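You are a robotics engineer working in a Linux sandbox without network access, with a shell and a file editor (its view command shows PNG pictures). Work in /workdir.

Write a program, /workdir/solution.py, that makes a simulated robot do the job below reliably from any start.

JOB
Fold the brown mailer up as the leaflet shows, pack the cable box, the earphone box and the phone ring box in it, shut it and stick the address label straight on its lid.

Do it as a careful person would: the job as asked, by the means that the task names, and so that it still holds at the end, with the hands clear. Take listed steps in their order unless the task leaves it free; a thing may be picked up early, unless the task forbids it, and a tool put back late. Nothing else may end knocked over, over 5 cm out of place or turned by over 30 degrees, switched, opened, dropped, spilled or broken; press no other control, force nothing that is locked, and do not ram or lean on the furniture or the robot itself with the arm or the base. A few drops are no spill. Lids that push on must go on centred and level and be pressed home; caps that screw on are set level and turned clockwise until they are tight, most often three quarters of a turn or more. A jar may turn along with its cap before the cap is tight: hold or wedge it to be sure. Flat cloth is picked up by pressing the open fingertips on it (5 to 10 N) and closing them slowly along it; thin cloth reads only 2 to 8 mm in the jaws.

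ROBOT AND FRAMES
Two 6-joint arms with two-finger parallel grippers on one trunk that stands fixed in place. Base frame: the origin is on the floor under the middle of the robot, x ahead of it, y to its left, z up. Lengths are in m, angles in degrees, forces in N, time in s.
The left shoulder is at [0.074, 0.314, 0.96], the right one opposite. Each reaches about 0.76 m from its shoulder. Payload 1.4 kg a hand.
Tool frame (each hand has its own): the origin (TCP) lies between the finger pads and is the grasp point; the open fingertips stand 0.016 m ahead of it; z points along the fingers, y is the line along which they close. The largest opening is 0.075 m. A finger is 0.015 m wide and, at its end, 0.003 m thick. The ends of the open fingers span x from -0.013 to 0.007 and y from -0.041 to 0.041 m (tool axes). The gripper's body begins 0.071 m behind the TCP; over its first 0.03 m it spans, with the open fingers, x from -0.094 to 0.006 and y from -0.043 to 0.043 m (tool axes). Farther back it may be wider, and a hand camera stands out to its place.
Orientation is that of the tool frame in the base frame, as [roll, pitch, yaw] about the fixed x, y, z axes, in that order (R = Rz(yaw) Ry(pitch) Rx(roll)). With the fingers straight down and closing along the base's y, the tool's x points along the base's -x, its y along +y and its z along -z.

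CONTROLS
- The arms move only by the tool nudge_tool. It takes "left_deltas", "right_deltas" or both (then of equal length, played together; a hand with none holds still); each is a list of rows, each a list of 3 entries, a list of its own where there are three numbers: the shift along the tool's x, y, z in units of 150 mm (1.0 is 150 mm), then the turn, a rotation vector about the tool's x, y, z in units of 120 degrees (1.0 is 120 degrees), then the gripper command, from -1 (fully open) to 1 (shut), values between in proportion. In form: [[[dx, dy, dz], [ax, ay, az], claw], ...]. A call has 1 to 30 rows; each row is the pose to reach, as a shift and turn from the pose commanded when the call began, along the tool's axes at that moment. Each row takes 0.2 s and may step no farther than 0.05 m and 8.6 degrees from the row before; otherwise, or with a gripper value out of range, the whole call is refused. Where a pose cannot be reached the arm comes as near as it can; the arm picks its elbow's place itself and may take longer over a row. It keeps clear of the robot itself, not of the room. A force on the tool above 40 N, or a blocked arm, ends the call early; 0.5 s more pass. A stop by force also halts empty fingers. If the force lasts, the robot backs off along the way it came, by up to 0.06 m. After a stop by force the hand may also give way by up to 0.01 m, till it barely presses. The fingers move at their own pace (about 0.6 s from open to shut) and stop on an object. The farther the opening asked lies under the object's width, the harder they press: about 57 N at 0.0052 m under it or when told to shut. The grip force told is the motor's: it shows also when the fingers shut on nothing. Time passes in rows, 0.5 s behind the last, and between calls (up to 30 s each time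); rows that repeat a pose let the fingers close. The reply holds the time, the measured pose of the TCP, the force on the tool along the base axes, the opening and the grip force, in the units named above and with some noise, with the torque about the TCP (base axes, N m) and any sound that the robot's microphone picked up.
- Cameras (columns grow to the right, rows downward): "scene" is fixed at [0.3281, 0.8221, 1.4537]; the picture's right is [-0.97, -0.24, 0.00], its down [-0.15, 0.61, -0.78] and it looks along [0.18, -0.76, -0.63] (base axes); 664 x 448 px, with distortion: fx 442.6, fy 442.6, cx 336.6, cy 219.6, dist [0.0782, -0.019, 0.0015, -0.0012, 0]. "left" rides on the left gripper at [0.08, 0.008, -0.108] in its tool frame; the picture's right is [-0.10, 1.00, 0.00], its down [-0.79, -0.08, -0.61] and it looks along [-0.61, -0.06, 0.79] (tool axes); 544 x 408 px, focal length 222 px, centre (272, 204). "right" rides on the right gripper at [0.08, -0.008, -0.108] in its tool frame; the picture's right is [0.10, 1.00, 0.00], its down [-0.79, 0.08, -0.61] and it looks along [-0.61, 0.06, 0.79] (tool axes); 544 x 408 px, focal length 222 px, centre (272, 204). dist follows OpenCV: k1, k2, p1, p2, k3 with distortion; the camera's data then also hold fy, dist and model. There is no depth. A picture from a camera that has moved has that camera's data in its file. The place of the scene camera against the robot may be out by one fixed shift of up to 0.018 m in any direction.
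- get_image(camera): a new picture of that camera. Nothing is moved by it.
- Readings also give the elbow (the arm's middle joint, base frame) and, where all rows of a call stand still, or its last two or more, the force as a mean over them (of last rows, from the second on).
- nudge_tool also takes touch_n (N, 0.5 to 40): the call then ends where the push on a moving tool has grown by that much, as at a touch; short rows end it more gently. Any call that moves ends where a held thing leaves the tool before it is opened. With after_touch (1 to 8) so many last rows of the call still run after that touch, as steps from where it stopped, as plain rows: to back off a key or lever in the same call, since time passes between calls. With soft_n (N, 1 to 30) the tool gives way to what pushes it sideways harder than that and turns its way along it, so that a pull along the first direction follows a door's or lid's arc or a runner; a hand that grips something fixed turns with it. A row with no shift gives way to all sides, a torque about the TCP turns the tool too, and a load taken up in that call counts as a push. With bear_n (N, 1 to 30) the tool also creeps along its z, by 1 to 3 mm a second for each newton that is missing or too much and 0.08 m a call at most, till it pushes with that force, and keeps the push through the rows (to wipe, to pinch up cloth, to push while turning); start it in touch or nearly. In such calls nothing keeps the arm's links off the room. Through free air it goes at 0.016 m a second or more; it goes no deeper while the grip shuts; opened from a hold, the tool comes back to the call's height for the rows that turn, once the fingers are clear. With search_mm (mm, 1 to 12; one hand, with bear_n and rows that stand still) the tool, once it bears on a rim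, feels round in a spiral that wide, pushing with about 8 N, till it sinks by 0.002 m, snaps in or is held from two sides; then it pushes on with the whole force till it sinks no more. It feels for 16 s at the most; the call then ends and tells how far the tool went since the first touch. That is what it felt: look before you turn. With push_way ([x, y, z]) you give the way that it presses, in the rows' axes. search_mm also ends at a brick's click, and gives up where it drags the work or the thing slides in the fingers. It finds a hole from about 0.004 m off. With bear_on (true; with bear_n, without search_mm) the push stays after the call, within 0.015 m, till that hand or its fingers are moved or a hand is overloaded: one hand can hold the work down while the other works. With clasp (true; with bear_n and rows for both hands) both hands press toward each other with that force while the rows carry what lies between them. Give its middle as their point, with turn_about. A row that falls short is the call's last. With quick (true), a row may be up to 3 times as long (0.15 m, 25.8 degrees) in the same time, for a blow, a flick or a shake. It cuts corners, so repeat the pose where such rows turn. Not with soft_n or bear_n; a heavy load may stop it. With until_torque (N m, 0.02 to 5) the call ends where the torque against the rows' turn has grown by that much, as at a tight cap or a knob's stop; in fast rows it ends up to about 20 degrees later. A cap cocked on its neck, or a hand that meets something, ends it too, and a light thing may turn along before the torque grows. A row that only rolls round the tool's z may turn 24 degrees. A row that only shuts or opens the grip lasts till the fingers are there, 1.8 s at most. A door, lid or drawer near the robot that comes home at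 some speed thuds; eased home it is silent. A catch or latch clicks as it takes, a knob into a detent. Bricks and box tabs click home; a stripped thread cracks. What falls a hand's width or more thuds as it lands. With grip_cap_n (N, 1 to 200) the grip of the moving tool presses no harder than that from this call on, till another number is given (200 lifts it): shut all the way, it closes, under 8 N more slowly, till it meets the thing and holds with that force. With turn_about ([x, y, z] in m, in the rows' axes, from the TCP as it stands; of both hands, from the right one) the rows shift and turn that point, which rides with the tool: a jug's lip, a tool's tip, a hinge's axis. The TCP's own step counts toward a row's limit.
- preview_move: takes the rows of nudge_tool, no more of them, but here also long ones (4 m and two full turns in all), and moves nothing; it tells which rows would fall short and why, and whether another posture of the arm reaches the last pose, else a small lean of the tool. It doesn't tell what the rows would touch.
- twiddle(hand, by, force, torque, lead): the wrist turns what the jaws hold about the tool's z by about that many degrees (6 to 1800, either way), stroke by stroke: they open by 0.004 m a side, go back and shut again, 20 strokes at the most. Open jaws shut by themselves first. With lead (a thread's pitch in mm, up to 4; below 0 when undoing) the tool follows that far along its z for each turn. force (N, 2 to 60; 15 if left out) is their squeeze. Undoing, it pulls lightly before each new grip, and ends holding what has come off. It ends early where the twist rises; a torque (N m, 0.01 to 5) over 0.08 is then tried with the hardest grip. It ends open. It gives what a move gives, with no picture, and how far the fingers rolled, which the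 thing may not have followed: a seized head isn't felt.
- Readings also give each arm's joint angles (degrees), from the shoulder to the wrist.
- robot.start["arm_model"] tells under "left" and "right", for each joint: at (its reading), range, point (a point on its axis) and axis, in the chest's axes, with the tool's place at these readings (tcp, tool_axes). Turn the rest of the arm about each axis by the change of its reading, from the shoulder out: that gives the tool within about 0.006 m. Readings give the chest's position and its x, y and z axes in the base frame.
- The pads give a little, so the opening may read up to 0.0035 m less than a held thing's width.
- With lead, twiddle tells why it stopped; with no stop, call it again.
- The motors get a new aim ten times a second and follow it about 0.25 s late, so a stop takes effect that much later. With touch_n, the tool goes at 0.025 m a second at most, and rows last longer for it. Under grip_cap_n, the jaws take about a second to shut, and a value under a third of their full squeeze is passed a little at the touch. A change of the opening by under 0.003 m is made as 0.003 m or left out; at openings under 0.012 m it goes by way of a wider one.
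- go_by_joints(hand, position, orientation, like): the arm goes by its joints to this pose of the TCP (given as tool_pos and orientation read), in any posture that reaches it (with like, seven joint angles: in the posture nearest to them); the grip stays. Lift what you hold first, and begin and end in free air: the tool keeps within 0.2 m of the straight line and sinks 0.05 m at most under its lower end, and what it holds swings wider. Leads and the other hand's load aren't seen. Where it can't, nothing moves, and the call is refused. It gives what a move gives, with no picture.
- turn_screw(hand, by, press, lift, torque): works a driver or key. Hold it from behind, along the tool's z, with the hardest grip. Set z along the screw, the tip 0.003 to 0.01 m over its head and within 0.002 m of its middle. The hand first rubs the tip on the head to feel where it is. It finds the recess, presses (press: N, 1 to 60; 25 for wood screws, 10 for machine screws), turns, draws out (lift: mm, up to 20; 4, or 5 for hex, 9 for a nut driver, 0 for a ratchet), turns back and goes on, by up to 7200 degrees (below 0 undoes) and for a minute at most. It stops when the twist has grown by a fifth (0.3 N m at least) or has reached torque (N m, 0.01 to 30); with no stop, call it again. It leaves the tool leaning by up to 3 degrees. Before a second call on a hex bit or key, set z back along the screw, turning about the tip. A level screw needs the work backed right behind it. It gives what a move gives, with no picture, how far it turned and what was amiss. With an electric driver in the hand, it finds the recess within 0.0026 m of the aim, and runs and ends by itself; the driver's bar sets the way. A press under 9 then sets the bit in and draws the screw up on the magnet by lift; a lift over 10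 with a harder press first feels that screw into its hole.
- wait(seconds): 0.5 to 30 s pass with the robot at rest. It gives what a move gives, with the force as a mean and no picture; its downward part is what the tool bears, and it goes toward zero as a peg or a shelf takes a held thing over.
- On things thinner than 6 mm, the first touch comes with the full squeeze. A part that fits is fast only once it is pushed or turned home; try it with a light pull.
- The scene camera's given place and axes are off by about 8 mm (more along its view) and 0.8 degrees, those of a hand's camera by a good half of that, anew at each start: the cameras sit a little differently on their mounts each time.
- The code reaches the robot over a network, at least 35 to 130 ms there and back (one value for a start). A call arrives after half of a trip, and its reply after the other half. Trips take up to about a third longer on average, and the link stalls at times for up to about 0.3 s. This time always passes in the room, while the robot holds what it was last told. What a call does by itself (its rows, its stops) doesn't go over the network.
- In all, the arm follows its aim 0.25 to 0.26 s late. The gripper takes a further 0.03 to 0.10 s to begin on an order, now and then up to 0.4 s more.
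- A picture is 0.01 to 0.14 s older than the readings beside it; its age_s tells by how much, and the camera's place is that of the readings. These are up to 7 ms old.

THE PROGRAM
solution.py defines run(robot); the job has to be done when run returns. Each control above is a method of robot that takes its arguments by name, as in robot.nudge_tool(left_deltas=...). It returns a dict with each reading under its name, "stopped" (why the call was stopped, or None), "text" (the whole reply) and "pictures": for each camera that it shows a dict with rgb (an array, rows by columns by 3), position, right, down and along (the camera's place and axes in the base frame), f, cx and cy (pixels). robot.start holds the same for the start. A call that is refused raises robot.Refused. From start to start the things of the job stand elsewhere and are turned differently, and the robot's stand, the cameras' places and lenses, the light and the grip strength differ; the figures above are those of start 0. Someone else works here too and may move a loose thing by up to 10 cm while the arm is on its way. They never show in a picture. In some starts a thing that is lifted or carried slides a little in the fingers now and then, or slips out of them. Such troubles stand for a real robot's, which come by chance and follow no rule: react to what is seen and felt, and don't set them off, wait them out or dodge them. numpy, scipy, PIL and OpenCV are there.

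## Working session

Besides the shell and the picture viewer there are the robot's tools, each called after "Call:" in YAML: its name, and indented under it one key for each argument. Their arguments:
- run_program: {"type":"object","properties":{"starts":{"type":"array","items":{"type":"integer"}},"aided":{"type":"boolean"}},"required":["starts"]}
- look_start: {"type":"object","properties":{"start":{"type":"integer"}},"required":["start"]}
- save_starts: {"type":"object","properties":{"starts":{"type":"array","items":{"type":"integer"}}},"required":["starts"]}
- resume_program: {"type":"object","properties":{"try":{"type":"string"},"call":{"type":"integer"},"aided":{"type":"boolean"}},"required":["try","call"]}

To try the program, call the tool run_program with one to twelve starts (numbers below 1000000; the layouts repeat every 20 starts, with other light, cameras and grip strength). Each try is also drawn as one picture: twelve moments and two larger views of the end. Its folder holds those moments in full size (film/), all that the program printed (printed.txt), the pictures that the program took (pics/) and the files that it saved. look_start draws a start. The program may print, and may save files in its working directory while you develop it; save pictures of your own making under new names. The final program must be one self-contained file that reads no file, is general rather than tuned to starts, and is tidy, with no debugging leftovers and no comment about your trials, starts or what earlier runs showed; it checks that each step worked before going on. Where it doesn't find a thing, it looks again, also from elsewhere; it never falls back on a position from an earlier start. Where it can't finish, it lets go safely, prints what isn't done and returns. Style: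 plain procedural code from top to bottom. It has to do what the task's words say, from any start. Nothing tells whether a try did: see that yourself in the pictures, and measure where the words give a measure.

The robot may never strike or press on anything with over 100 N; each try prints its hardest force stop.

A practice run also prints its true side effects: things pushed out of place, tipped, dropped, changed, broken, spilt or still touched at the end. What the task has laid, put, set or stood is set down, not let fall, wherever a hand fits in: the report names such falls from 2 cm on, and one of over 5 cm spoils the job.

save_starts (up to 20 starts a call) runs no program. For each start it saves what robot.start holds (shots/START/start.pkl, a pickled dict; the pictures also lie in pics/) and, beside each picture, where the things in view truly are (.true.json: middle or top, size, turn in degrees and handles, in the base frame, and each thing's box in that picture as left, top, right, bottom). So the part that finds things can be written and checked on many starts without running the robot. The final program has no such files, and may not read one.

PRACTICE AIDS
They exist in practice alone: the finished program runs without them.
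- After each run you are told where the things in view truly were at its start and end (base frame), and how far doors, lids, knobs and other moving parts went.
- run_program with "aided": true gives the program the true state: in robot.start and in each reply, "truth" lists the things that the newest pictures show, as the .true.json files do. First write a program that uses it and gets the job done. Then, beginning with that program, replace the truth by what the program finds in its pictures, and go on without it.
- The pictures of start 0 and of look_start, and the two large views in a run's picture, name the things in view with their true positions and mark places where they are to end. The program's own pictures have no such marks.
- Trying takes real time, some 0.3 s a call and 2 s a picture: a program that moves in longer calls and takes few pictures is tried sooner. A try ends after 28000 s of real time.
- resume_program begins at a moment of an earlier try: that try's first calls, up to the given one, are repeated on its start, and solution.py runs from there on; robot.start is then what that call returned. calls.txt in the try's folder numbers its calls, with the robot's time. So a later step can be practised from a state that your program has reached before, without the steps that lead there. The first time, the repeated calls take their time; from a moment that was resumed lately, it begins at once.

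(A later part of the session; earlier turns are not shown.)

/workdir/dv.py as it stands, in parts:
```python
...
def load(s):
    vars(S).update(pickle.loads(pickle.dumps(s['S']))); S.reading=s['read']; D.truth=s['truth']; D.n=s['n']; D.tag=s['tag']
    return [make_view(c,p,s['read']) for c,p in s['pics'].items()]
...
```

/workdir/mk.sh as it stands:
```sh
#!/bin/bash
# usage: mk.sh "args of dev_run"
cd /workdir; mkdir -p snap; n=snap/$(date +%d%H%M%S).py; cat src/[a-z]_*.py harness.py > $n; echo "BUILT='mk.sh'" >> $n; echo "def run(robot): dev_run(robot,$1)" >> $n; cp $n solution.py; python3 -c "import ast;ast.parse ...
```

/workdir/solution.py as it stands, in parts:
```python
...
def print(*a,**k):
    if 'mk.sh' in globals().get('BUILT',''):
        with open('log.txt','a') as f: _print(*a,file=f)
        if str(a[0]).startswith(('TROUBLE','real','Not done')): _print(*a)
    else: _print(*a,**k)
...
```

```bash
cd /workdir; for s in 10 14 3; do echo "#### $s"; sed -n '/== 8 /,$p' runs/091_start$s/log.txt | cut -c1-170 | head -70; done
```

```text
#### 10
== 8 fold_ears left call 227 t 285
  27 take_wall 182/2 [395 -94 -99] e [ 1 -1  0] ro=0(+1) 
  28 fold_ear 172/6 [401 -90 -99] e [ 3 -2  0] front=80(+0) back=95(-1) 
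   peek 29 fold_ear [403 -91 -99] z753 tilt 2 back=73 lbe=172
  30 fold_ear 139/5 [402 -91 -99] e [ 5 -1 -1] back=80(-0) lbe=103(+0) 
   peek 32 fold_ear [403 -92 -99] z751 tilt 0 lfe=124
  33 fold_ear 188/3 [403 -92 -99] e [ 3 -1  0] lfe=73(+1) 
fold_ears, try 1: the left front ear does not stay in.
   snag ['fold_ears:731', 'fold_ear:726', 'require:369']
   peek 34 snag [403 -92 -99] z751 tilt 0
   sync [1. 2. 0.] [-1.  0.  3.]
  35  247/1 [406 -93 -98] e [ 2 -1  0] front=56(+2) 
  37 fold_ear 203/4 [408 -90 -98] e [ 4 -1  0] front=81(+0) 
   peek 38 fold_ear [408 -90 -98] z751 tilt 0 lfe=172
  39 fold_ear 184/5 [408 -90 -98] e [ 3 -1  0] lfe=103(+3) 
== 9 crease_side left call 316 t 390
   peek 40 crease_side [401 -65 -98] z807 tilt 39
  41 crease_side 180/2 [411 -87 -98] e [ 3 -1  0] front=89(+1) lo=19(-1) 
== 10 roll_side left call 332 t 414
   stop stopped in row 4 (left hand): the held thing left the tool; the comman
  42 roll_side 87/7 [410 -88 -97] e [ 3 -2  0] lbe=88(+1) lfe=90(+4) lo=52(-0) lt=48(+8) li=66(-22) 
roll_side, try 1: the left side wall did not lock.
   snag ['roll_side:762', 'require:369']
   peek 43 snag [410 -88 -97] z752 tilt 0 li=66
   sync [-3. -2. -1.] [-1. -0. -0.]
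  44  139/28 [423 -88 -95] e [ 2 -1  0] front=56(+29) 
  45 take_wall 126/36 [423 -88 -95] e [2 0 0] 
roll_side, try 2: the front wall is not between the fingers.
   snag ['roll_side:749', 'steady:714', 'take_wall:568', 'require:369']
   peek 46 snag [460 -78 -95] z756 tilt 5 front=40
   sync [-4. -2. -2.] [ 0. -1.  1.]
  47  166/5 [457 -79 -96] e [ 2 -2  0] front=44(+1) 
  49 roll_side 63/6 [462 -67 -95] e [  2 -10   0] tilt=4(-4) front=89(+2) back=89(-4) lbe=103(-13) lfe=103(-13) lo=73(+14) lt=-2(+84) li=110(-19) 
roll_side, try 3: the left side wall did not lock.
   snag ['roll_side:762', 'require:369']
   peek 50 snag [462 -66 -95] z760 tilt 4 lbe=103 lfe=103 lo=73 lt=-2 li=110
TROUBLE 10 roll_side did not work ['attempt']
real 1033 s, began 10:22:43
#### 14
== 8 fold_ears left call 245 t 259
  30 fold_ear 173/6 [ 398  -83 -102] e [-4 10  2] front=79(+4) 
   peek 31 fold_ear [ 401  -85 -103] z753 tilt 2 back=72 lbe=172
  32 fold_ear 129/10 [ 401  -85 -103] e [-4 11  2] back=80(-1) lbe=103(+0) 
   peek 34 fold_ear [ 401  -85 -103] z751 tilt 0 lfe=172
  35 fold_ear 173/7 [ 400  -85 -103] e [-3 11  2] lfe=103(+3) 
== 9 crease_side left call 293 t 317
   peek 36 crease_side [ 395  -59 -103] z807 tilt 39
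  37 crease_side 173/14 [ 402  -84 -102] e [-4 11  2] front=88(+2) lo=20(-1) 
== 10 roll_side left call 309 t 340
  38 roll_side 94/5 [ 400  -83 -101] e [-4 10  1] lbe=88(+0) lfe=89(+0) lo=51(-1) lt=48(-0) li=65(-29) 
roll_side, try 1: the left side wall did not lock.
   snag ['roll_side:762', 'require:369']
   peek 39 snag [ 400  -83 -101] z752 tilt 0 li=65
   sync [3. 1. 2.] [ 1. -1. -0.]
  40  145/40 [407 -86 -99] e [-4 10  1] front=57(+19) 
  41 take_wall 204/15 [407 -86 -99] e [-4 12  1] front=56(+3) 
  42 roll_side 49/11 [409 -70 -98] e [-3  5 -1] tilt=6(-6) front=89(+2) back=92(-4) lbe=103(-13) lo=69(+20) lt=-0(+78) li=109(-28) 
roll_side, try 2: the left side wall did not lock.
   snag ['roll_side:762', 'require:369']
   peek 43 snag [409 -70 -98] z763 tilt 6 lbe=103 lo=69 lt=-0 li=109
   sync [-1.  2.  1.] [ 1. -0.  0.]
  44  150/14 [406 -80 -98] e [-5 10  2] front=57(+1) 
  46 roll_side 74/10 [410 -79 -99] e [-4  9  1] tilt=2(-2) front=90(+1) lbe=90(-1) lo=52(-5) lt=19(+24) li=75(-38) 
roll_side, try 3: the left side wall did not lock.
   snag ['roll_side:762', 'require:369']
   peek 47 snag [410 -79 -99] z754 tilt 2 lt=19 li=75
TROUBLE 10 roll_side did not work ['attempt']
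real 947 s, began 10:22:44
#### 3
== 8 fold_ears left call 231 t 270
  29 fold_ear 186/3 [404 -88 -98] e [ 1 -5 -1] front=79(+3) back=95(-1) 
   peek 30 fold_ear [406 -89 -98] z753 tilt 1 back=75 lbe=172
  31 fold_ear 156/7 [406 -89 -98] e [ 2 -4 -1] back=80(-0) lbe=103(+0) 
   peek 33 fold_ear [406 -89 -98] z751 tilt 0 lfe=172
  34 fold_ear 199/5 [406 -89 -98] e [ 1 -5 -1] lfe=103(+3) 
== 9 crease_side left call 279 t 329
   peek 35 crease_side [399 -63 -98] z807 tilt 39
  36 crease_side 189/1 [408 -86 -97] e [ 1 -6 -1] front=89(+0) lo=19(-1) 
== 10 roll_side left call 295 t 352
  37 roll_side 130/1 [407 -85 -97] e [ 1 -6 -1] lbe=90(+0) lfe=90(+0) lo=90(+1) lt=74(+8) li=105(-10) 
   heard click
  38 roll_side 129/1 [406 -84 -96] e [ 1 -6 -1] back=89(-2) lt=81(-0) li=98(-2) 
== 11 fold_ears right call 334 t 390
  40 carry 99/4 [377 123 -90] e [ 6 -5 -1] 
   peek 42 fold_ear [388 126 -89] z753 tilt 1 rbe=172
  43 fold_ear 124/4 [385 126 -89] e [ 6 -6 -1] rbe=103(+2) 
   peek 45 fold_ear [383 129 -89] z752 tilt 0 rfe=103
  46 fold_ear 150/3 [383 129 -89] e [ 5 -6 -1] rfe=60(+2) 
fold_ears, try 1: the right front ear does not stay in.
   snag ['fold_ears:731', 'fold_ear:726', 'require:369']
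   peek 47 snag [383 129 -89] z752 tilt 0
   sync [-1.  0.  1.] [-1. -1.  0.]
  50 carry 120/2 [378 127 -89] e [ 5 -6 -1] 
   peek 52 fold_ear [377 127 -89] z752 tilt 0 rfe=172
  53 fold_ear 142/0 [377 127 -89] e [ 6 -6 -1] rfe=103(+2) 
== 12 crease_side right call 443 t 504
   peek 54 crease_side [367 102 -89] z807 tilt 39 ro=39
  55 crease_side 148/1 [378 124 -90] e [ 7 -5  0] ro=19(-0) 
== 13 roll_side right call 459 t 528
   stop stopped in row 4 (right hand): the held thing left the tool; the comma
   heard click
  56 roll_side 90/0 [378 124 -90] e [ 5 -7 -1] rbe=90(+0) rfe=90(+0) ro=90(+1) rt=82(+4) ri=97(+0) 
== 14 ready_box call 502 t 568
  58 carry 92/0 [381  39 -89] e [ 4 -7  0] 
== 15 pack cable box call 519 t 580
  60 cable box 30/8 [544 248  69   4] e [10 -7  2] tilt 0 
  61 cable box 30/0 [541 251  67   5] e [ 7 -4  0] tilt 0 
  62 pack 142/2 [ 412   44 -110] e [ 5 -6  0] 
  63 held cable box 9/6 [-0.5  0.6 -1.5]
  65 cable box 14/14 [439  72 -20   3] e [10 -7 -1] tilt 0 BAD
== 16 pack earphone box call 559 t 609
  66 earphone box 33/2 [472 282  56   4] e [ 8 -6 -3] tilt 0 
  67 earphone box 38/4 [473 284  58   5] e [ 9 -4 -1] tilt 0 
  69 held earphone box 15/0 [0.  0.7 0.3]
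  71 earphone box 17/7 [ 435    5 -111    3] e [ 6 -8 -2] tilt 0 BAD
== 17 pack phone ring box call 597 t 634
  72 phone ring box 50/0 [402 317  70   4] e [ 8 -5 -1] tilt 0 
  73 phone ring box 39/0 [404 318 249   4] e [10 -4 -2] tilt 0 
  75 held phone ring box 12/0 [ 0.8 -0.7 -2.3]
  77 phone ring box 10/10 [ 399   19 -112    3] e [ 6 -7 -2] tilt 0 BAD
== 18 fold_flap call 635 t 660
fold_flap, try 1: the left hand cannot reach its place.
   snag ['fold_flap:851', 'hold_lid:833', 'aim:384', 'levers:379']
   peek 78 snag [ 413   44 -110] z751 tilt 0
   sync [-1.  1.  0.] [-4.  0. -2.]
fold_flap, try 2: the left hand cannot reach its place.
   snag ['fold_flap:851', 'hold_lid:833', 'aim:384', 'levers:379']
   peek 80 snag [ 413   44 -110] z751 tilt 0
   sync [-2.  1. -1.] [-2. -1. -1.]
fold_flap, try 3: the left hand cannot reach its place.
   snag ['fold_flap:851', 'hold_lid:833', 'aim:384', 'levers:379']
   peek 82 snag [ 413   44 -110] z751 tilt 0
TROUBLE 18 fold_flap did not work ['attempt']
real 1446 s, began 10:22:44
```

```bash
cd /workdir; for r in 091_start10 091_start14 091_start3 090_start10 090_start14 088_start3 088_start14; do echo "## $r"; grep -n "roll_side\|lift_side" runs/$r/trace.txt | head -14 | cut -d: -f2- ; done; cat dv.py g5.py
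```

```text
## 091_start10
336 lift_side:744 l [-183   -9   11] F[ 0  2 -1] w0.0 r [ 42 -52  39] F[0 1 0] w2.5
338 lift_side:746 l [-128   -7   91] F[-2 -1 -1] w65.8 r [ 42 -52  38] F[ 1 -1  0] w2.5
340 roll_side:753 l [-83  -7  52] F[0 0 3] w66.1 r [ 42 -52  38] F[0 0 0] w2.5
342 roll_side:756 l [-75  -7  16] F[-2 -1  3] w28.0 r [ 43 -51  38] F[0 1 1] w2.5
344 roll_side:757 l [-81  -6  17] F[2 2 0] w14.3 r [ 44 -51  38] F[1 0 0] w2.5
346 roll_side:757 l [-82  -6  17] F[ 0 -2  0] w14.3 r [ 44 -51  38] F[1 0 1] w2.5
348 roll_side:757 l [-86  -6  18] F[ 1  0 -1] w8.4 r [ 44 -52  38] F[-2  0  1] w2.5
350 roll_side:758 l [-85  -7  18] F[-1 -1 -1] w8.4 r [ 44 -52  38] F[0 1 1] w2.5
352 roll_side:759 l [-85  -7  18] F[-1  0  0] w8.4 r [ 44 -52  38] F[1 1 1] w2.5
354 roll_side:759 l [-87 -13  13] F[ 1  1 18] w8.4 r [ 44 -52  37] F[-1  0  0] w2.5
356 roll_side:760 l [-83  -9  18] F[ 1  1 -1] w39.5 r [ 44 -52  37] F[0 1 0] w2.5
358 roll_side:760 l [-81 -17  86] F[-1 -1 -1] w39.5 r [ 43 -52  37] F[0 0 1] w2.5
403 roll_side:754 l [-97  -6  58] F[-1 -2  0] w66.4 r [ 39 -43  46] F[ 0 -1  4] w2.2
405 roll_side:754 l [-87  -6  56] F[ 0 -1  0] w66.4 r [ 39 -43  46] F[ 0 -1  5] w2.2
## 091_start14
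313 lift_side:744 l [-182   -9   10] F[ 0  1 -1] w0.0 r [ 46 -53  44] F[0 1 0] w2.4
315 lift_side:746 l [-127   -9   88] F[-1  1  1] w65.8 r [ 47 -53  44] F[0 0 1] w2.4
317 roll_side:753 l [-82 -10  51] F[1 0 2] w65.8 r [ 47 -53  44] F[-1  0  0] w2.4
319 roll_side:756 l [-73 -10  14] F[ 0 -1  1] w29.3 r [ 48 -53  44] F[ 0 -1  0] w2.4
321 roll_side:757 l [-87  -9  16] F[1 1 0] w8.7 r [ 47 -53  44] F[-1 -1  1] w2.4
323 roll_side:758 l [-86 -10  17] F[ 0 -1  0] w8.7 r [ 46 -53  45] F[ 0 -1  1] w2.4
325 roll_side:759 l [-86 -10  17] F[ 1 -1  0] w8.7 r [ 46 -53  45] F[1 0 0] w2.4
327 roll_side:759 l [-85 -18   8] F[ 1  1 15] w8.7 r [ 47 -54  44] F[-2 -1 -2] w2.4
329 roll_side:760 l [-84 -14  11] F[0 1 1] w39.8 r [ 47 -54  44] F[-1 -1  0] w2.4
331 roll_side:760 l [-81 -18  86] F[0 2 0] w39.8 r [ 47 -54  44] F[ 0 -1  0] w2.4
359 roll_side:754 l [-85  -6  55] F[ 0 -2  0] w65.8 r [ 43 -48  38] F[0 0 2] w2.5
361 roll_side:756 l [-71   1  47] F[-9 -5 16] w58.2 r [ 47 -44  38] F[ 3 -1  5] w2.5
363 roll_side:757 l [-74   4  48] F[-1 -4  8] w58.2 r [ 47 -44  38] F[ 2 -1  4] w2.5
365 roll_side:758 l [-73   3  48] F[-3 -5 10] w58.2 r [ 47 -44  38] F[0 0 2] w2.5
## 091_start3
299 lift_side:744 l [-182   -9   11] F[ 0  1 -1] w0.0 r [ 45 -51  43] F[0 0 2] w2.4
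301 lift_side:746 l [-127   -8   91] F[ 0 -2  0] w66.2 r [ 45 -52  43] F[0 0 1] w2.4
303 roll_side:753 l [-83  -8  51] F[0 0 2] w66.4 r [ 46 -51  43] F[0 0 0] w2.4
305 roll_side:756 l [-76  -9  16] F[0 0 1] w29.2 r [ 46 -52  43] F[ 0 -1  3] w2.4
307 roll_side:757 l [-88  -6  17] F[ 2  0 -1] w8.4 r [ 46 -52  43] F[-1  0  2] w2.4
309 roll_side:758 l [-87  -7  17] F[-2 -1  0] w8.4 r [ 45 -52  43] F[ 1 -2  3] w2.4
311 roll_side:759 l [-87  -7  17] F[ 0  0 -1] w9.2 r [ 45 -52  43] F[ 1 -1  3] w2.4
313 roll_side:759 l [-89 -16   6] F[ 0  2 14] w9.2 r [ 46 -52  42] F[1 0 3] w2.4
315 roll_side:760 l [-89 -10   9] F[-1  1  0] w40.5 r [ 46 -53  42] F[ 0 -1  3] w2.4
317 roll_side:760 l [-80 -17  86] F[-1 -2  0] w40.5 r [ 46 -53  42] F[0 0 2] w2.4
322 roll_side:763 l [-75  -9  77] F[0 0 1] w0.0 r [ 45 -52  42] F[ 1 -1  2] w2.4
324 roll_side:764 l [-74 -14  58] F[-1 -1  5] w0.0 r [ 45 -51  42] F[0 0 0] w2.4
325 roll_side:764 l [-75 -13  58] F[-1 -1  5] w0.0 r [ 45 -51  42] F[-1  0  0] w2.4
327 roll_side:764 l [-73 -15  56] F[ 0 -2  9] w0.0 r [ 45 -51  42] F[-1  0  1] w2.4
## 090_start10
297 lift_side:744 l [-181   -7   12] F[-1  0 -1] w0.0 r [ 44 -52  42] F[-1  1  2] w2.5
299 lift_side:746 l [-126   -7   91] F[0 0 0] w65.8 r [ 44 -52  42] F[2 0 4] w2.5
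301 roll_side:753 l [-81  -7  54] F[1 0 3] w65.8 r [ 44 -52  42] F[ 0 -1  4] w2.5
303 roll_side:756 l [-74 -15  19] F[-1  0  0] w28.8 r [ 44 -51  42] F[1 0 1] w2.5
305 roll_side:756 l [-75 -14  14] F[-1 -3  5] w28.8 r [ 44 -51  42] F[ 1  0 -1] w2.5
307 roll_side:757 l [-82 -10  15] F[ 1 -1 -1] w16.2 r [ 45 -50  42] F[-1 -1  0] w2.5
309 roll_side:757 l [-86  -9  16] F[ 2  1 -1] w8.4 r [ 44 -49  43] F[ 0 -1  0] w2.5
311 roll_side:758 l [-85 -10  16] F[ 0  0 -1] w8.4 r [ 43 -49  43] F[-1  0  0] w2.5
313 roll_side:759 l [-86 -10  17] F[ 1  1 -1] w9.0 r [ 43 -49  43] F[-1  0  0] w2.5
315 roll_side:759 l [-86 -17  10] F[ 1  2 14] w9.2 r [ 44 -50  42] F[-2  0 -1] w2.5
317 roll_side:760 l [-83 -12  14] F[1 1 0] w40.6 r [ 44 -50  42] F[-1 -1 -1] w2.5
319 roll_side:760 l [-80 -15  87] F[-1 -1 -1] w40.3 r [ 44 -50  42] F[-1  0  0] w2.5
324 roll_side:763 l [-75  -9  78] F[0 1 0] w0.0 r [ 43 -51  42] F[0 0 0] w2.5
326 roll_side:764 l [-75 -13  57] F[ 0 -2  5] w0.0 r [ 43 -51  42] F[-1  0  0] w2.5
## 090_start14
313 lift_side:744 l [-183  -10   10] F[-2  1  0] w0.0 r [ 44 -53  42] F[0 0 2] w2.4
315 lift_side:746 l [-127   -8   88] F[-2  1  0] w65.8 r [ 44 -53  42] F[1 0 1] w2.4
317 roll_side:753 l [-82  -9  51] F[0 0 2] w65.8 r [ 44 -53  42] F[-1 -1  3] w2.4
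319 roll_side:756 l [-75 -14  12] F[ 0 -1  2] w29.0 r [ 45 -53  42] F[ 1 -1  3] w2.4
321 roll_side:757 l [-87 -11  14] F[ 3  1 -1] w8.4 r [ 44 -52  42] F[-1 -1  1] w2.5
323 roll_side:758 l [-86 -11  14] F[1 0 0] w8.4 r [ 44 -52  42] F[-1  0  1] w2.5
325 roll_side:759 l [-86 -12  15] F[ 0  0 -1] w9.2 r [ 44 -52  42] F[0 0 1] w2.5
327 roll_side:759 l [-85 -21   3] F[ 2  4 10] w9.3 r [ 45 -53  42] F[ 1 -2  4] w2.5
329 roll_side:760 l [-86 -15   9] F[0 1 1] w39.4 r [ 45 -53  42] F[1 0 2] w2.5
331 roll_side:760 l [-81 -16  87] F[ 0  0 -1] w39.4 r [ 45 -53  42] F[-1  0  0] w2.5
## 088_start3
## 088_start14
307 lift_side:737 l [-182   -7   16] F[-1  0  1] w0.0 r [ 45 -51  38] F[ 0 -1  0] w2.5
309 lift_side:739 l [-128   -8   90] F[-1 -1  0] w65.8 r [ 45 -52  37] F[0 0 1] w2.5
311 roll_side:745 l [-83  -9  58] F[0 0 2] w65.8 r [ 45 -52  37] F[ 0  0 -1] w2.5
313 roll_side:747 l [-75 -10  16] F[-1  0  1] w27.4 r [ 45 -52  37] F[0 0 1] w2.5
315 roll_side:748 l [-87  -8  18] F[2 1 1] w8.4 r [ 45 -52  37] F[ 0 -1  1] w2.5
317 roll_side:749 l [-86  -9  18] F[ 0  0 -1] w8.4 r [ 44 -52  37] F[ 0 -1  2] w2.5
319 roll_side:750 l [-86  -9  18] F[ 1 -1  0] w9.2 r [ 44 -52  37] F[0 0 1] w2.5
321 roll_side:750 l [-87 -22   2] F[ 2  2 11] w9.5 r [ 44 -54  37] F[-1 -1 -1] w2.5
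323 roll_side:751 l [-82 -15   9] F[0 1 2] w39.4 r [ 44 -54  37] F[ 1 -1  2] w2.5
325 roll_side:751 l [-81 -19  86] F[-1  0 -1] w39.4 r [ 44 -54  37] F[0 0 0] w2.5
330 roll_side:754 l [-75 -10  77] F[ 1  0 -1] w0.0 r [ 45 -51  37] F[0 0 1] w2.5
332 roll_side:755 l [-75 -14  57] F[ 0 -1  5] w0.0 r [ 45 -51  37] F[-1  0  0] w2.5
333 roll_side:755 l [-75 -14  57] F[ 1 -2  4] w0.0 r [ 45 -51  37] F[0 1 0] w2.5
335 roll_side:755 l [-74 -16  55] F[ 0 -1  8] w0.0 r [ 45 -51  37] F[-2  0  0] w2.5
import sys,glob,pickle,json,time,os
for _f in sorted(glob.glob('/workdir/src/[a-z]_*.py'))+['/workdir/harness.py']: exec(compile(open(_f).read(),_f,'exec'))
def shots(run,start): return pickle.load(open('/workdir/runs/%03d_start%d/shots.pkl'%(run,start),'rb'))
def load(s):
    vars(S).update(pickle.loads(pickle.dumps(s['S']))); S.reading=s['read']; D.truth=s['truth']; D.n=s['n']; D.tag=s['tag']
    return [make_view(c,p,s['read']) for c,p in s['pics'].items()]
def bgr(p): return (255*(p['rgb'][...,::-1]/255.)**.7).astype(np.uint8).copy()
def overlay(views,scale=1,masks=None):
    clues,found,d=S.clues; i=0; out=[]
    for v,c in zip(views,clues):
        im=cv2.resize(bgr(v.picture) if masks is None else cv2.cvtColor(((masks(v)+1)*100).astype(np.uint8),8),None,fx=2,fy=2)
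        for k in range(len(c.seen)):
            p=(c.centre[k]+d[i]*c.normal[k]+.5)*2-.5; e=c.normal[k][::-1]*[1,-1]*4
            cv2.line(im,tuple(((p-e)*16).astype(int)),tuple(((p+e)*16).astype(int)),((0,255,0) if c.outline[k] else (255,255,0)) if found[i] else ((0,0,255) if c.outline[k] else (255,0,255)),1,cv2.LINE_AA,4); i+=1
        if v.camera=='scene' and len(c.seen): im=cv2.resize(cv2.getRectSubPix(im,(544,408),tuple(2*c.centre.mean(0))),None,fx=2,fy=2)
        out.append(cv2.resize(im,(int(544*scale),int(408*scale)),interpolation=cv2.INTER_AREA))
    return out
def save(I,n=3):
    while len(I)%n and len(I)>n: I.append(I[0]*0)
    cv2.imwrite('/workdir/v/a.png',np.vstack([np.hstack(I[i:i+n]) for i in range(0,len(I),n)]))
def replay(s):
    """repeat a saved look"""
    global pictures
    views=load(s); old=pictures; pictures=lambda *c:views
    try: look(s['args'].get('expected',{}),*s['args'].get('others',()))
    except Trouble as e: print(e)
    pictures=old
    return views
from dv import *
I=[]
for a in sys.argv[1:]:
    r,k,i=map(int,a.split(':')); s=shots(r,k)[i]
    for c,p in s['pics'].items():
        im=bgr(p)
        if c=='scene':
            v=[x for x in load(s) if x.camera=='scene'][0]; m=project(p,camera_pose(v),np.r_[S.place[:2],800]); im=cv2.resize(cv2.getRectSubPix(im,(300,225),tuple(m)),(544,408),interpolation=cv2.INTER_CUBIC)
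        I.append(cv2.resize(im,(480,360),interpolation=cv2.INTER_AREA))
save(I)
```

```bash
cd /workdir; ls runs/091_start14; sed -n 319,333p runs/091_start14/calls.txt | cut -c1-260; echo; sed -n 305,317p runs/091_start3/calls.txt | cut -c1-260; python3 g5.py 91:14:38 91:3:37
```

```text
calls.txt
film
film.png
log.txt
pics
printed.txt
shots.pkl
solution.py
trace.txt
319 352.7 s nudge_tool
320 352.8 s preview_move
321 354.5 s nudge_tool
322 354.5 s preview_move
323 355.5 s nudge_tool
324 355.5 s preview_move
325 356.3 s nudge_tool
326 356.3 s preview_move
327 360.9 s nudge_tool
328 360.9 s preview_move
329 362.9 s nudge_tool
330 362.9 s preview_move
331 364.1 s nudge_tool
332 364.2 s get_image
333 364.3 s get_image

305 364.9 s nudge_tool
306 365.0 s preview_move
307 366.8 s nudge_tool
308 366.8 s preview_move
309 367.8 s nudge_tool
310 367.9 s preview_move
311 369.1 s nudge_tool
312 369.2 s preview_move
313 374.3 s nudge_tool
314 374.4 s preview_move
315 376.3 s nudge_tool
316 376.4 s preview_move
317 377.6 s nudge_tool
```

View /workdir/v/a.png

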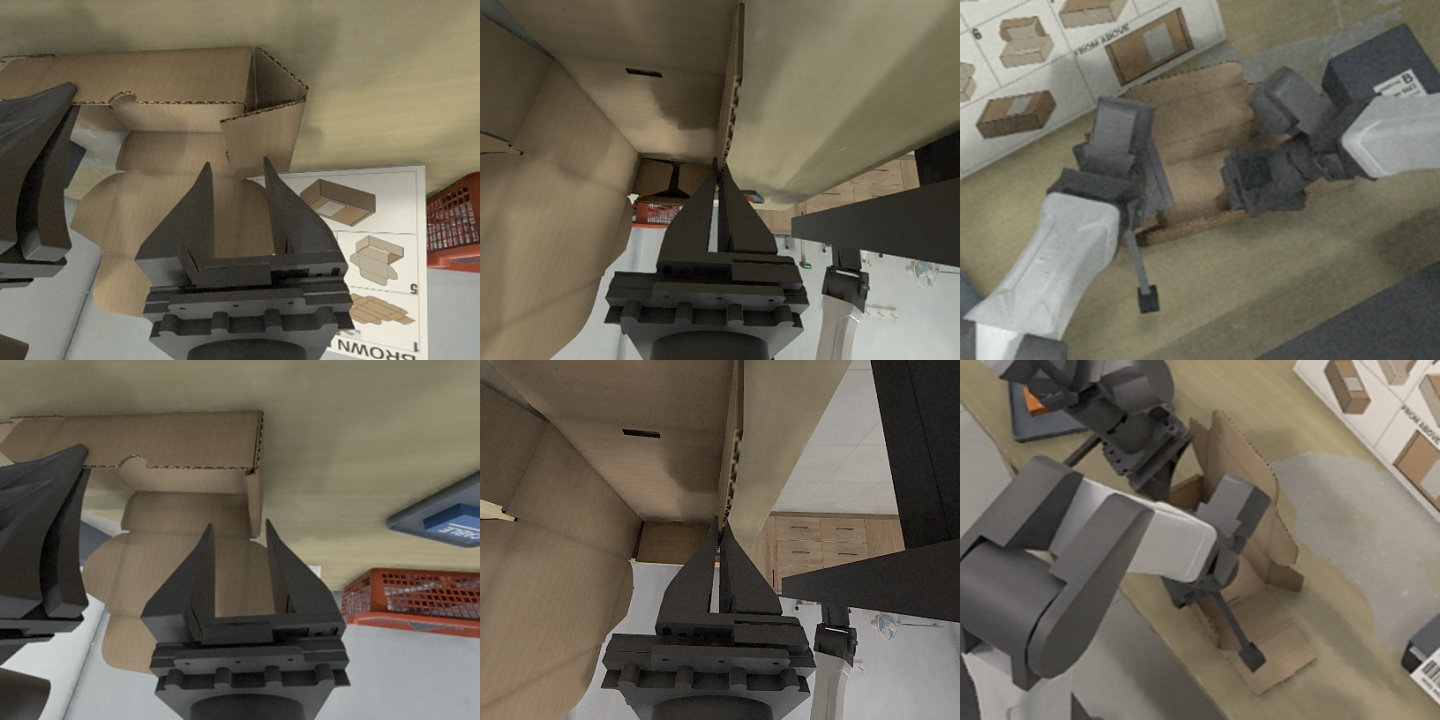

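```bash
cd /workdir; awk '$1>=502 && $1<=562' runs/091_start3/trace.txt; cat reh.py
```

```text
502 checkpoint:1036 l [-43 -50  38] F[ 1 -1  0] w2.7 r [90 -9 88] F[ 0  0 -1] w0.0
504 park:459 l [-43 -50  38] F[ 1 -1  1] w2.7 r [448 -97 233] F[-1  0  0] w0.0
506 carry:716 l [-43 -54  41] F[ 0  1 -2] w2.7 r [447 -97 233] F[ 0  0 -1] w0.0
508 carry:716 l [-44 -51  39] F[1 1 2] w2.7 r [ 359 -112  233] F[ 0  0 -1] w0.0
513 free_wall:573 l [-90 -50  95] F[0 0 0] w39.7 r [ 359 -113  235] F[0 0 0] w0.0
515 park:459 l [-297 -112  234] F[ 0 -2  0] w39.7 r [ 359 -113  235] F[-1  0 -1] w0.0
519 checkpoint:1036 l [-293 -111  236] F[1 0 0] w39.7 r [ 361 -113  235] F[0 0 1] w0.0
521 locate:506 l [-295 -111  235] F[1 1 0] w39.7 r [ 361 -113  235] F[0 1 0] w0.0
525 pick:788 l [ -1 -27  83] F[ 0 -1  0] w63.7 r [ -43 -634  235] F[ 0 -1  0] w0.0
527 pick:788 l [ 1  0 43] F[ 0 -1  1] w63.7 r [ -43 -634  235] F[1 0 0] w0.0
531 pick:795 l [-3  0 25] F[ 0 -1 -1] w63.7 r [ -16 -638  235] F[1 1 0] w0.0
533 pick:795 l [ 1  0 30] F[-1  0  0] w63.7 r [ -16 -638  235] F[0 0 0] w0.0
535 pick:795 l [ 3  0 13] F[1 0 0] w63.7 r [ -16 -638  235] F[1 0 0] w0.0
537 pick:796 l [ 2  0 11] F[0 0 0] w38.9 r [ -16 -638  235] F[0 0 0] w0.0
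539 pick:798 l [ -3 -22  87] F[ 0  0 -1] w38.9 r [ -16 -638  235] F[0 0 0] w0.0
541 pack:818 l [-39 -33 123] F[-1 -1  0] w38.9 r [ 362 -114  235] F[-1  0  0] w0.0
547 pack:820 l [-38  -6  81] F[ 1 -1  0] w38.9 r [393  -6 236] F[ 0  0 -1] w0.0
549 pack:820 l [-39   5  13] F[0 0 0] w38.9 r [393  -6 236] F[0 0 0] w0.0
551 pack:822 l [-40 -32 117] F[ 1 -1 -2] w45.9 r [393  -6 236] F[-1  1  0] w0.0
558 pack:823 l [-189 -137  130] F[ 1 -1  0] w45.9 r [392  -7 236] F[ 0  1 -1] w0.0
559 checkpoint:1036 l [-189 -137  130] F[0 0 0] w45.9 r [392  -7 236] F[ 0  1 -1] w0.0
561 locate:506 l [-222 -241  232] F[ 1 -1  0] w45.9 r [392  -7 236] F[0 0 0] w0.0
import sys,glob,pickle,time,traceback
def dbg(*a): pass
for _f in sorted(glob.glob('/workdir/src/[a-z]_*.py')): exec(compile(open(_f).read(),_f,'exec'))
np.set_printoptions(precision=0,suppress=True,linewidth=200)
SKIP=[]; O=pickle.load(open('/workdir/obst.pkl','rb')); M={}; G=SimpleNamespace(k=0,things=None,verbose=False,item=None)
def low(key,v):
    f=sys._getframe(2)
    while f.f_code.co_name in('go','park','settle','move'): f=f.f_back
    if v<M.get(key,(99,))[0] and (key[:4],f.f_code.co_name,f.f_lineno) not in SKIP and (key[:4],f.f_code.co_name) not in(*[('card',n) for n in('take_wall','rock','hold_lid','push_flap','stick_label')],('card','press_back'),('card','roll_side'),('card','fold_back')): M[key]=(v,f.f_code.co_name,f.f_lineno)
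def move(paths,step=30,**options):
    rows={h:rows_along(S.aims[h],aims,step) for h,aims in paths.items()}; n=max(map(len,rows.values())); origin,frame=work_frame()
    card=sheet(S.fold)@frame.T+origin; athome=G.home(); G.rows+=n+3
    for i in range(n):
        at={h:rows[h][min(i,len(rows[h])-1)] if h in rows else S.aims[h] for h in HANDS}; sl={h:min(slack(h,*at[h].command),slack(h,*at[h].pose)) for h in HANDS}
        for h in rows: low('slack '+h[0],slack(h,*at[h].command))
        if min(sl.values())<-50: continue
        C={h:arm_blocks(h,*at[h].command,at[h].width) for h in HANDS}; low('hands',gap(C['left'],C['right']))
        for h in rows:
            T=arm_blocks(h,*at[h].pose,at[h].width); low('trunk '+h[0],gap(some(C[h],slice(9)),TRUNK)); low('table '+h[0],gap(some(T,slice(2,None)),TABLE))
            for name,shape in G.things.items():
                if not((name=='tray' and G.step=='pack') or (name=='feeder' and G.step=='stick_label')): low(name+' '+h[0],gap(T,shape))
            if athome and step>=25 and i<n-1 and h not in S.grips: low('card '+h[0],point_gap(card,some(T,slice(1,None))))
    S.aims|={h:rows[h][-1] for h in rows}
def true_pose(h): return S.aims[h].pose
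def look(expected={},*others,lost=False):
    S.fold=S.fold|expected; origin,frame=work_frame(); G.place=S.place
    for name,shape in G.things.items(): low('mailer-'+name,point_gap(sheet(S.fold)@frame.T+origin,shape))
    for h in S.grips: note_grip(h,S.grips[h][0])
def rest(t): G.rows+=5*t
def require(*a): pass
def opening(h): return 8
def pictures(*a): return []
def adopt(r): pass
_w=work_at
def work_at(*a):
    _w(*a)
    if G.things and sys._getframe(1).f_code.co_name=='drag':
        for name,shape in G.things.items(): low('mailer-'+name,point_gap(sheet(S.fold)@work_frame()[1].T+work_frame()[0],shape))
def judge_thing(*a): pass
def truth(name): return SimpleNamespace(x=O[G.k].get({'label':'address label'}.get(name,name),O[G.k]['tray']*[1,1,1,0]+[0,0,0,4]).copy(),good=True)
def locate(name,h,finder): G.item=name; park(h); return truth(name)
def find_block(*a): return truth(G.item)
def held_block(name,m,a): return m,a
def is_packed(name): return True
def read_pose0(*a): pass
LIMIT=dict(slack=4,hands=8,trunk=10,table=4,feeder=8,tray=6,leaflet=8,card=3,mailer=4)
def rehearse(k,first=0,last=99,show=True):
    G.k=k; G.rows=0; begin(SimpleNamespace(start=pickle.load(open('/workdir/shots/%d/start.pkl'%k,'rb')))); G.things={}; G.home=lambda:abs(S.place-G.place).max()<1; G.place=np.zeros(3); G.step=''
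    work_at(*O[k]['brown mailer'][:3]); park(*HANDS,width=75); survey(); G.things=S.obstacles; out=[]
    for i,(step,*a) in enumerate(STEPS):
        if i<2 or i>last: continue
        M.clear(); G.step=step.__name__
        try:
            step(*a)
            if 'w' in sys.argv: keep=dict(S.aims),dict(S.grips),dict(S.fold); withdraw(); S.aims,S.grips,S.fold=keep
        except Trouble as e: out.append('%s TROUBLE %s %s'%(step.__name__,e,[f.name for f in traceback.extract_tb(e.__traceback__)][1:3])); break
        bad=['%s %.0f@%s:%d'%(key,*v) for key,v in M.items() if v[0]<LIMIT[key.replace('-',' ').split()[0]]]
        if i>=first and(bad or G.verbose): out.append('%s%s %s: %s'%(step.__name__,''.join(x[:2] for x in a),S.place.round().astype(int),', '.join(bad)))
    if show: print(k,'t=%.0f'%(G.rows/5),'\n   '.join(out),flush=True)
if __name__=='__main__':
    G.verbose='v' in sys.argv
    a,b=map(int,sys.argv[1].split('-'))
    for k in sys.argv[2:]:
        if k not in 'vw': rehearse(int(k),a,b)
```

```bash
cd /workdir; python3 g5.py 91:3:59 91:3:62; cp v/a.png v/b.png; python3 g5.py 91:3:60 91:3:61 91:3:63 91:3:65
```

```text
(no output)
```

View /workdir/v/a.png

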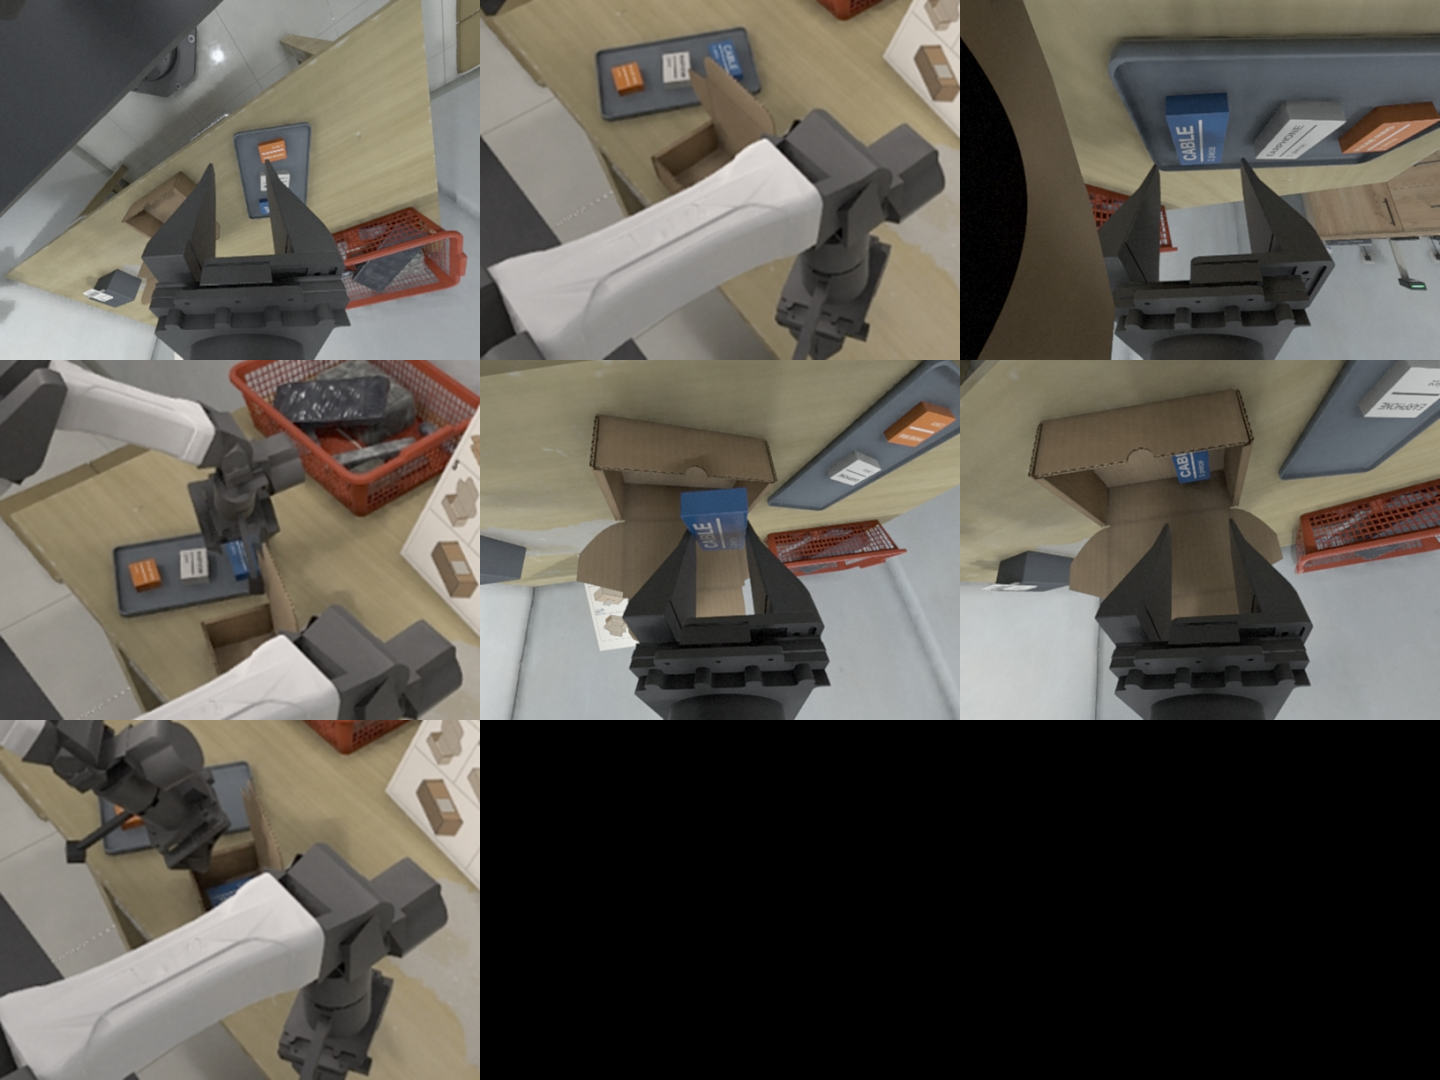

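```bash
cd /workdir; grep -n -A14 "^def fold_ear(" runs/090_start10/solution.py | cut -c1-260; python3 - <<'E'
import pickle,numpy as np
np.set_printoptions(precision=0,suppress=True,linewidth=200)
O=pickle.load(open('obst.pkl','rb'))
for k in range(20): print(k,*[(n[:4],*O[k][n][:3].round().astype(int).tolist()) for n in ('tray','cable box','earphone box','phone ring box') if n in O[k]])
E
cat ed.py
```

```text
717:def fold_ear(h,end):
718-    s=SIDE[h]; name='%s %s ear'%(h,end); sweep=EAR_SWEEPS[end]; spot=(116*s,75 if end=='back' else -81)
719-    def R(a):
720-        heading,pitch,lean=[np.interp(a,sweep[:,0],column) for column in sweep.T[1:]]
721-        return hand(-heading*s,pitch,lean*s)
722-    def ear(a,push,away=0): return touch(h,name,spot,{name:a},R(a),push,away=away)
723-    go(h,aim(h,on(name,*spot)+[85*s,0,70],R(S.fold[name]),0),step=25); look(); angle=S.fold[name]
724-    go(h,ear(angle,0,12),step=25); go(h,*[ear(a,np.interp(a,(90,160),(2,4))) for a in(*np.linspace(angle+10,166,12),130,100,120,135,150,166)],step=12); rest(10)
725-    go(h,*[ear(a,0) for a in(130,100,75)],step=15); p,R=where(h); go(h,aim(h,p+[45*s,-15,70],R)); look({name:100,'back':80},{name:angle,'back':S.fold['back']},{name:60})
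726-    require(S.fold[name]>75,'the %s does not stay in'%name)
727-def fold_ears(h):
728-    steady(OTHER[h],82 if h=='left' else 90)
729-    if h=='right': park(h); carry('left',clear_place((385,378),range(0,190,10),(-90,-100),{},lambda:side_aims(h)))
730-    for end in('back','front'):
731-        if S.fold['%s %s ear'%(h,end)]<75: fold_ear(h,end)
0 ('tray', 525, 389, 55) ('cabl', 463, 318, 149) ('earp', 507, 383, 141) ('phon', 550, 448, 152)
1 ('tray', 418, 402, 65) ('cabl', 438, 452, -22) ('earp', 406, 381, -30) ('phon', 373, 310, -19)
2 ('tray', 425, 357, 49) ('cabl', 357, 289, 142) ('earp', 408, 349, 134) ('phon', 459, 408, 145)
3 ('tray', 473, 291, 154) ('cabl', 527, 238, -113) ('earp', 457, 272, -121) ('phon', 387, 306, -110)
4 ('tray', 327, 313, 66) ('cabl', 290, 231, 160) ('earp', 321, 303, 152) ('phon', 352, 375, 163)
5 ('tray', 443, 372, 45) ('cabl', 485, 416, -43) ('earp', 429, 361, -51) ('phon', 373, 307, -40)
6 ('tray', 357, 396, 95) ('cabl', 338, 469, 7) ('earp', 343, 391, -1) ('phon', 349, 313, 10)
7 ('tray', 452, 385, 128) ('cabl', 475, 304, -140) ('earp', 428, 366, -148) ('phon', 381, 428, -137)
8 ('tray', 470, 471, 57) ('cabl', 415, 383, 149) ('earp', 458, 447, 141) ('phon', 502, 512, 152)
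9 ('tray', 413, 276, 91) ('cabl', 395, 192, -175) ('earp', 392, 270, 177) ('phon', 390, 348, -172)
10 ('tray', 596, 314, 128) ('cabl', 519, 364, 41) ('earp', 568, 303, 33) ('phon', 616, 242, 44)
11 ('tray', 444, 436, 152) ('cabl', 500, 383, -115) ('earp', 431, 420, -123) ('phon', 362, 457, -112)
12 ('tray', 424, 333, 59) ('cabl', 459, 383, -29) ('earp', 417, 317, -37) ('phon', 375, 251, -26)
13 ('tray', 417, 338, 143) ('cabl', 338, 367, 55) ('earp', 400, 320, 47) ('phon', 462, 272, 58)
14 ('tray', 401, 325, 15) ('cabl', 473, 324, -73) ('earp', 397, 305, -81) ('phon', 321, 286, -70)
15 ('tray', 320, 235, 167) ('cabl', 235, 235, 80) ('earp', 311, 217, 72) ('phon', 386, 199, 83)
16 ('tray', 506, 328, 167) ('cabl', 418, 333, 79) ('earp', 494, 314, 71) ('phon', 570, 296, 82)
17 ('tray', 466, 395, 34) ('cabl', 388, 335, 126) ('earp', 453, 378, 118) ('phon', 519, 421, 129)
18 ('tray', 418, 335, 95) ('cabl', 383, 415, 9) ('earp', 391, 338, 1) ('phon', 399, 260, 12)
19 ('tray', 434, 426, 62) ('cabl', 373, 350, 155) ('earp', 410, 419, 147) ('phon', 446, 488, 158)
def ed(p,*pairs):
    p='/workdir/'+(p if p.endswith('.py') else __import__('glob').glob('/workdir/src/%s_*.py'%p)[0][9:]); s=open(p).read()
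    for a,b in zip(pairs[::2],pairs[1::2]):
        assert s.count(a)==1,(s.count(a),a); s=s.replace(a,b)
    open(p,'w').write(s)
```

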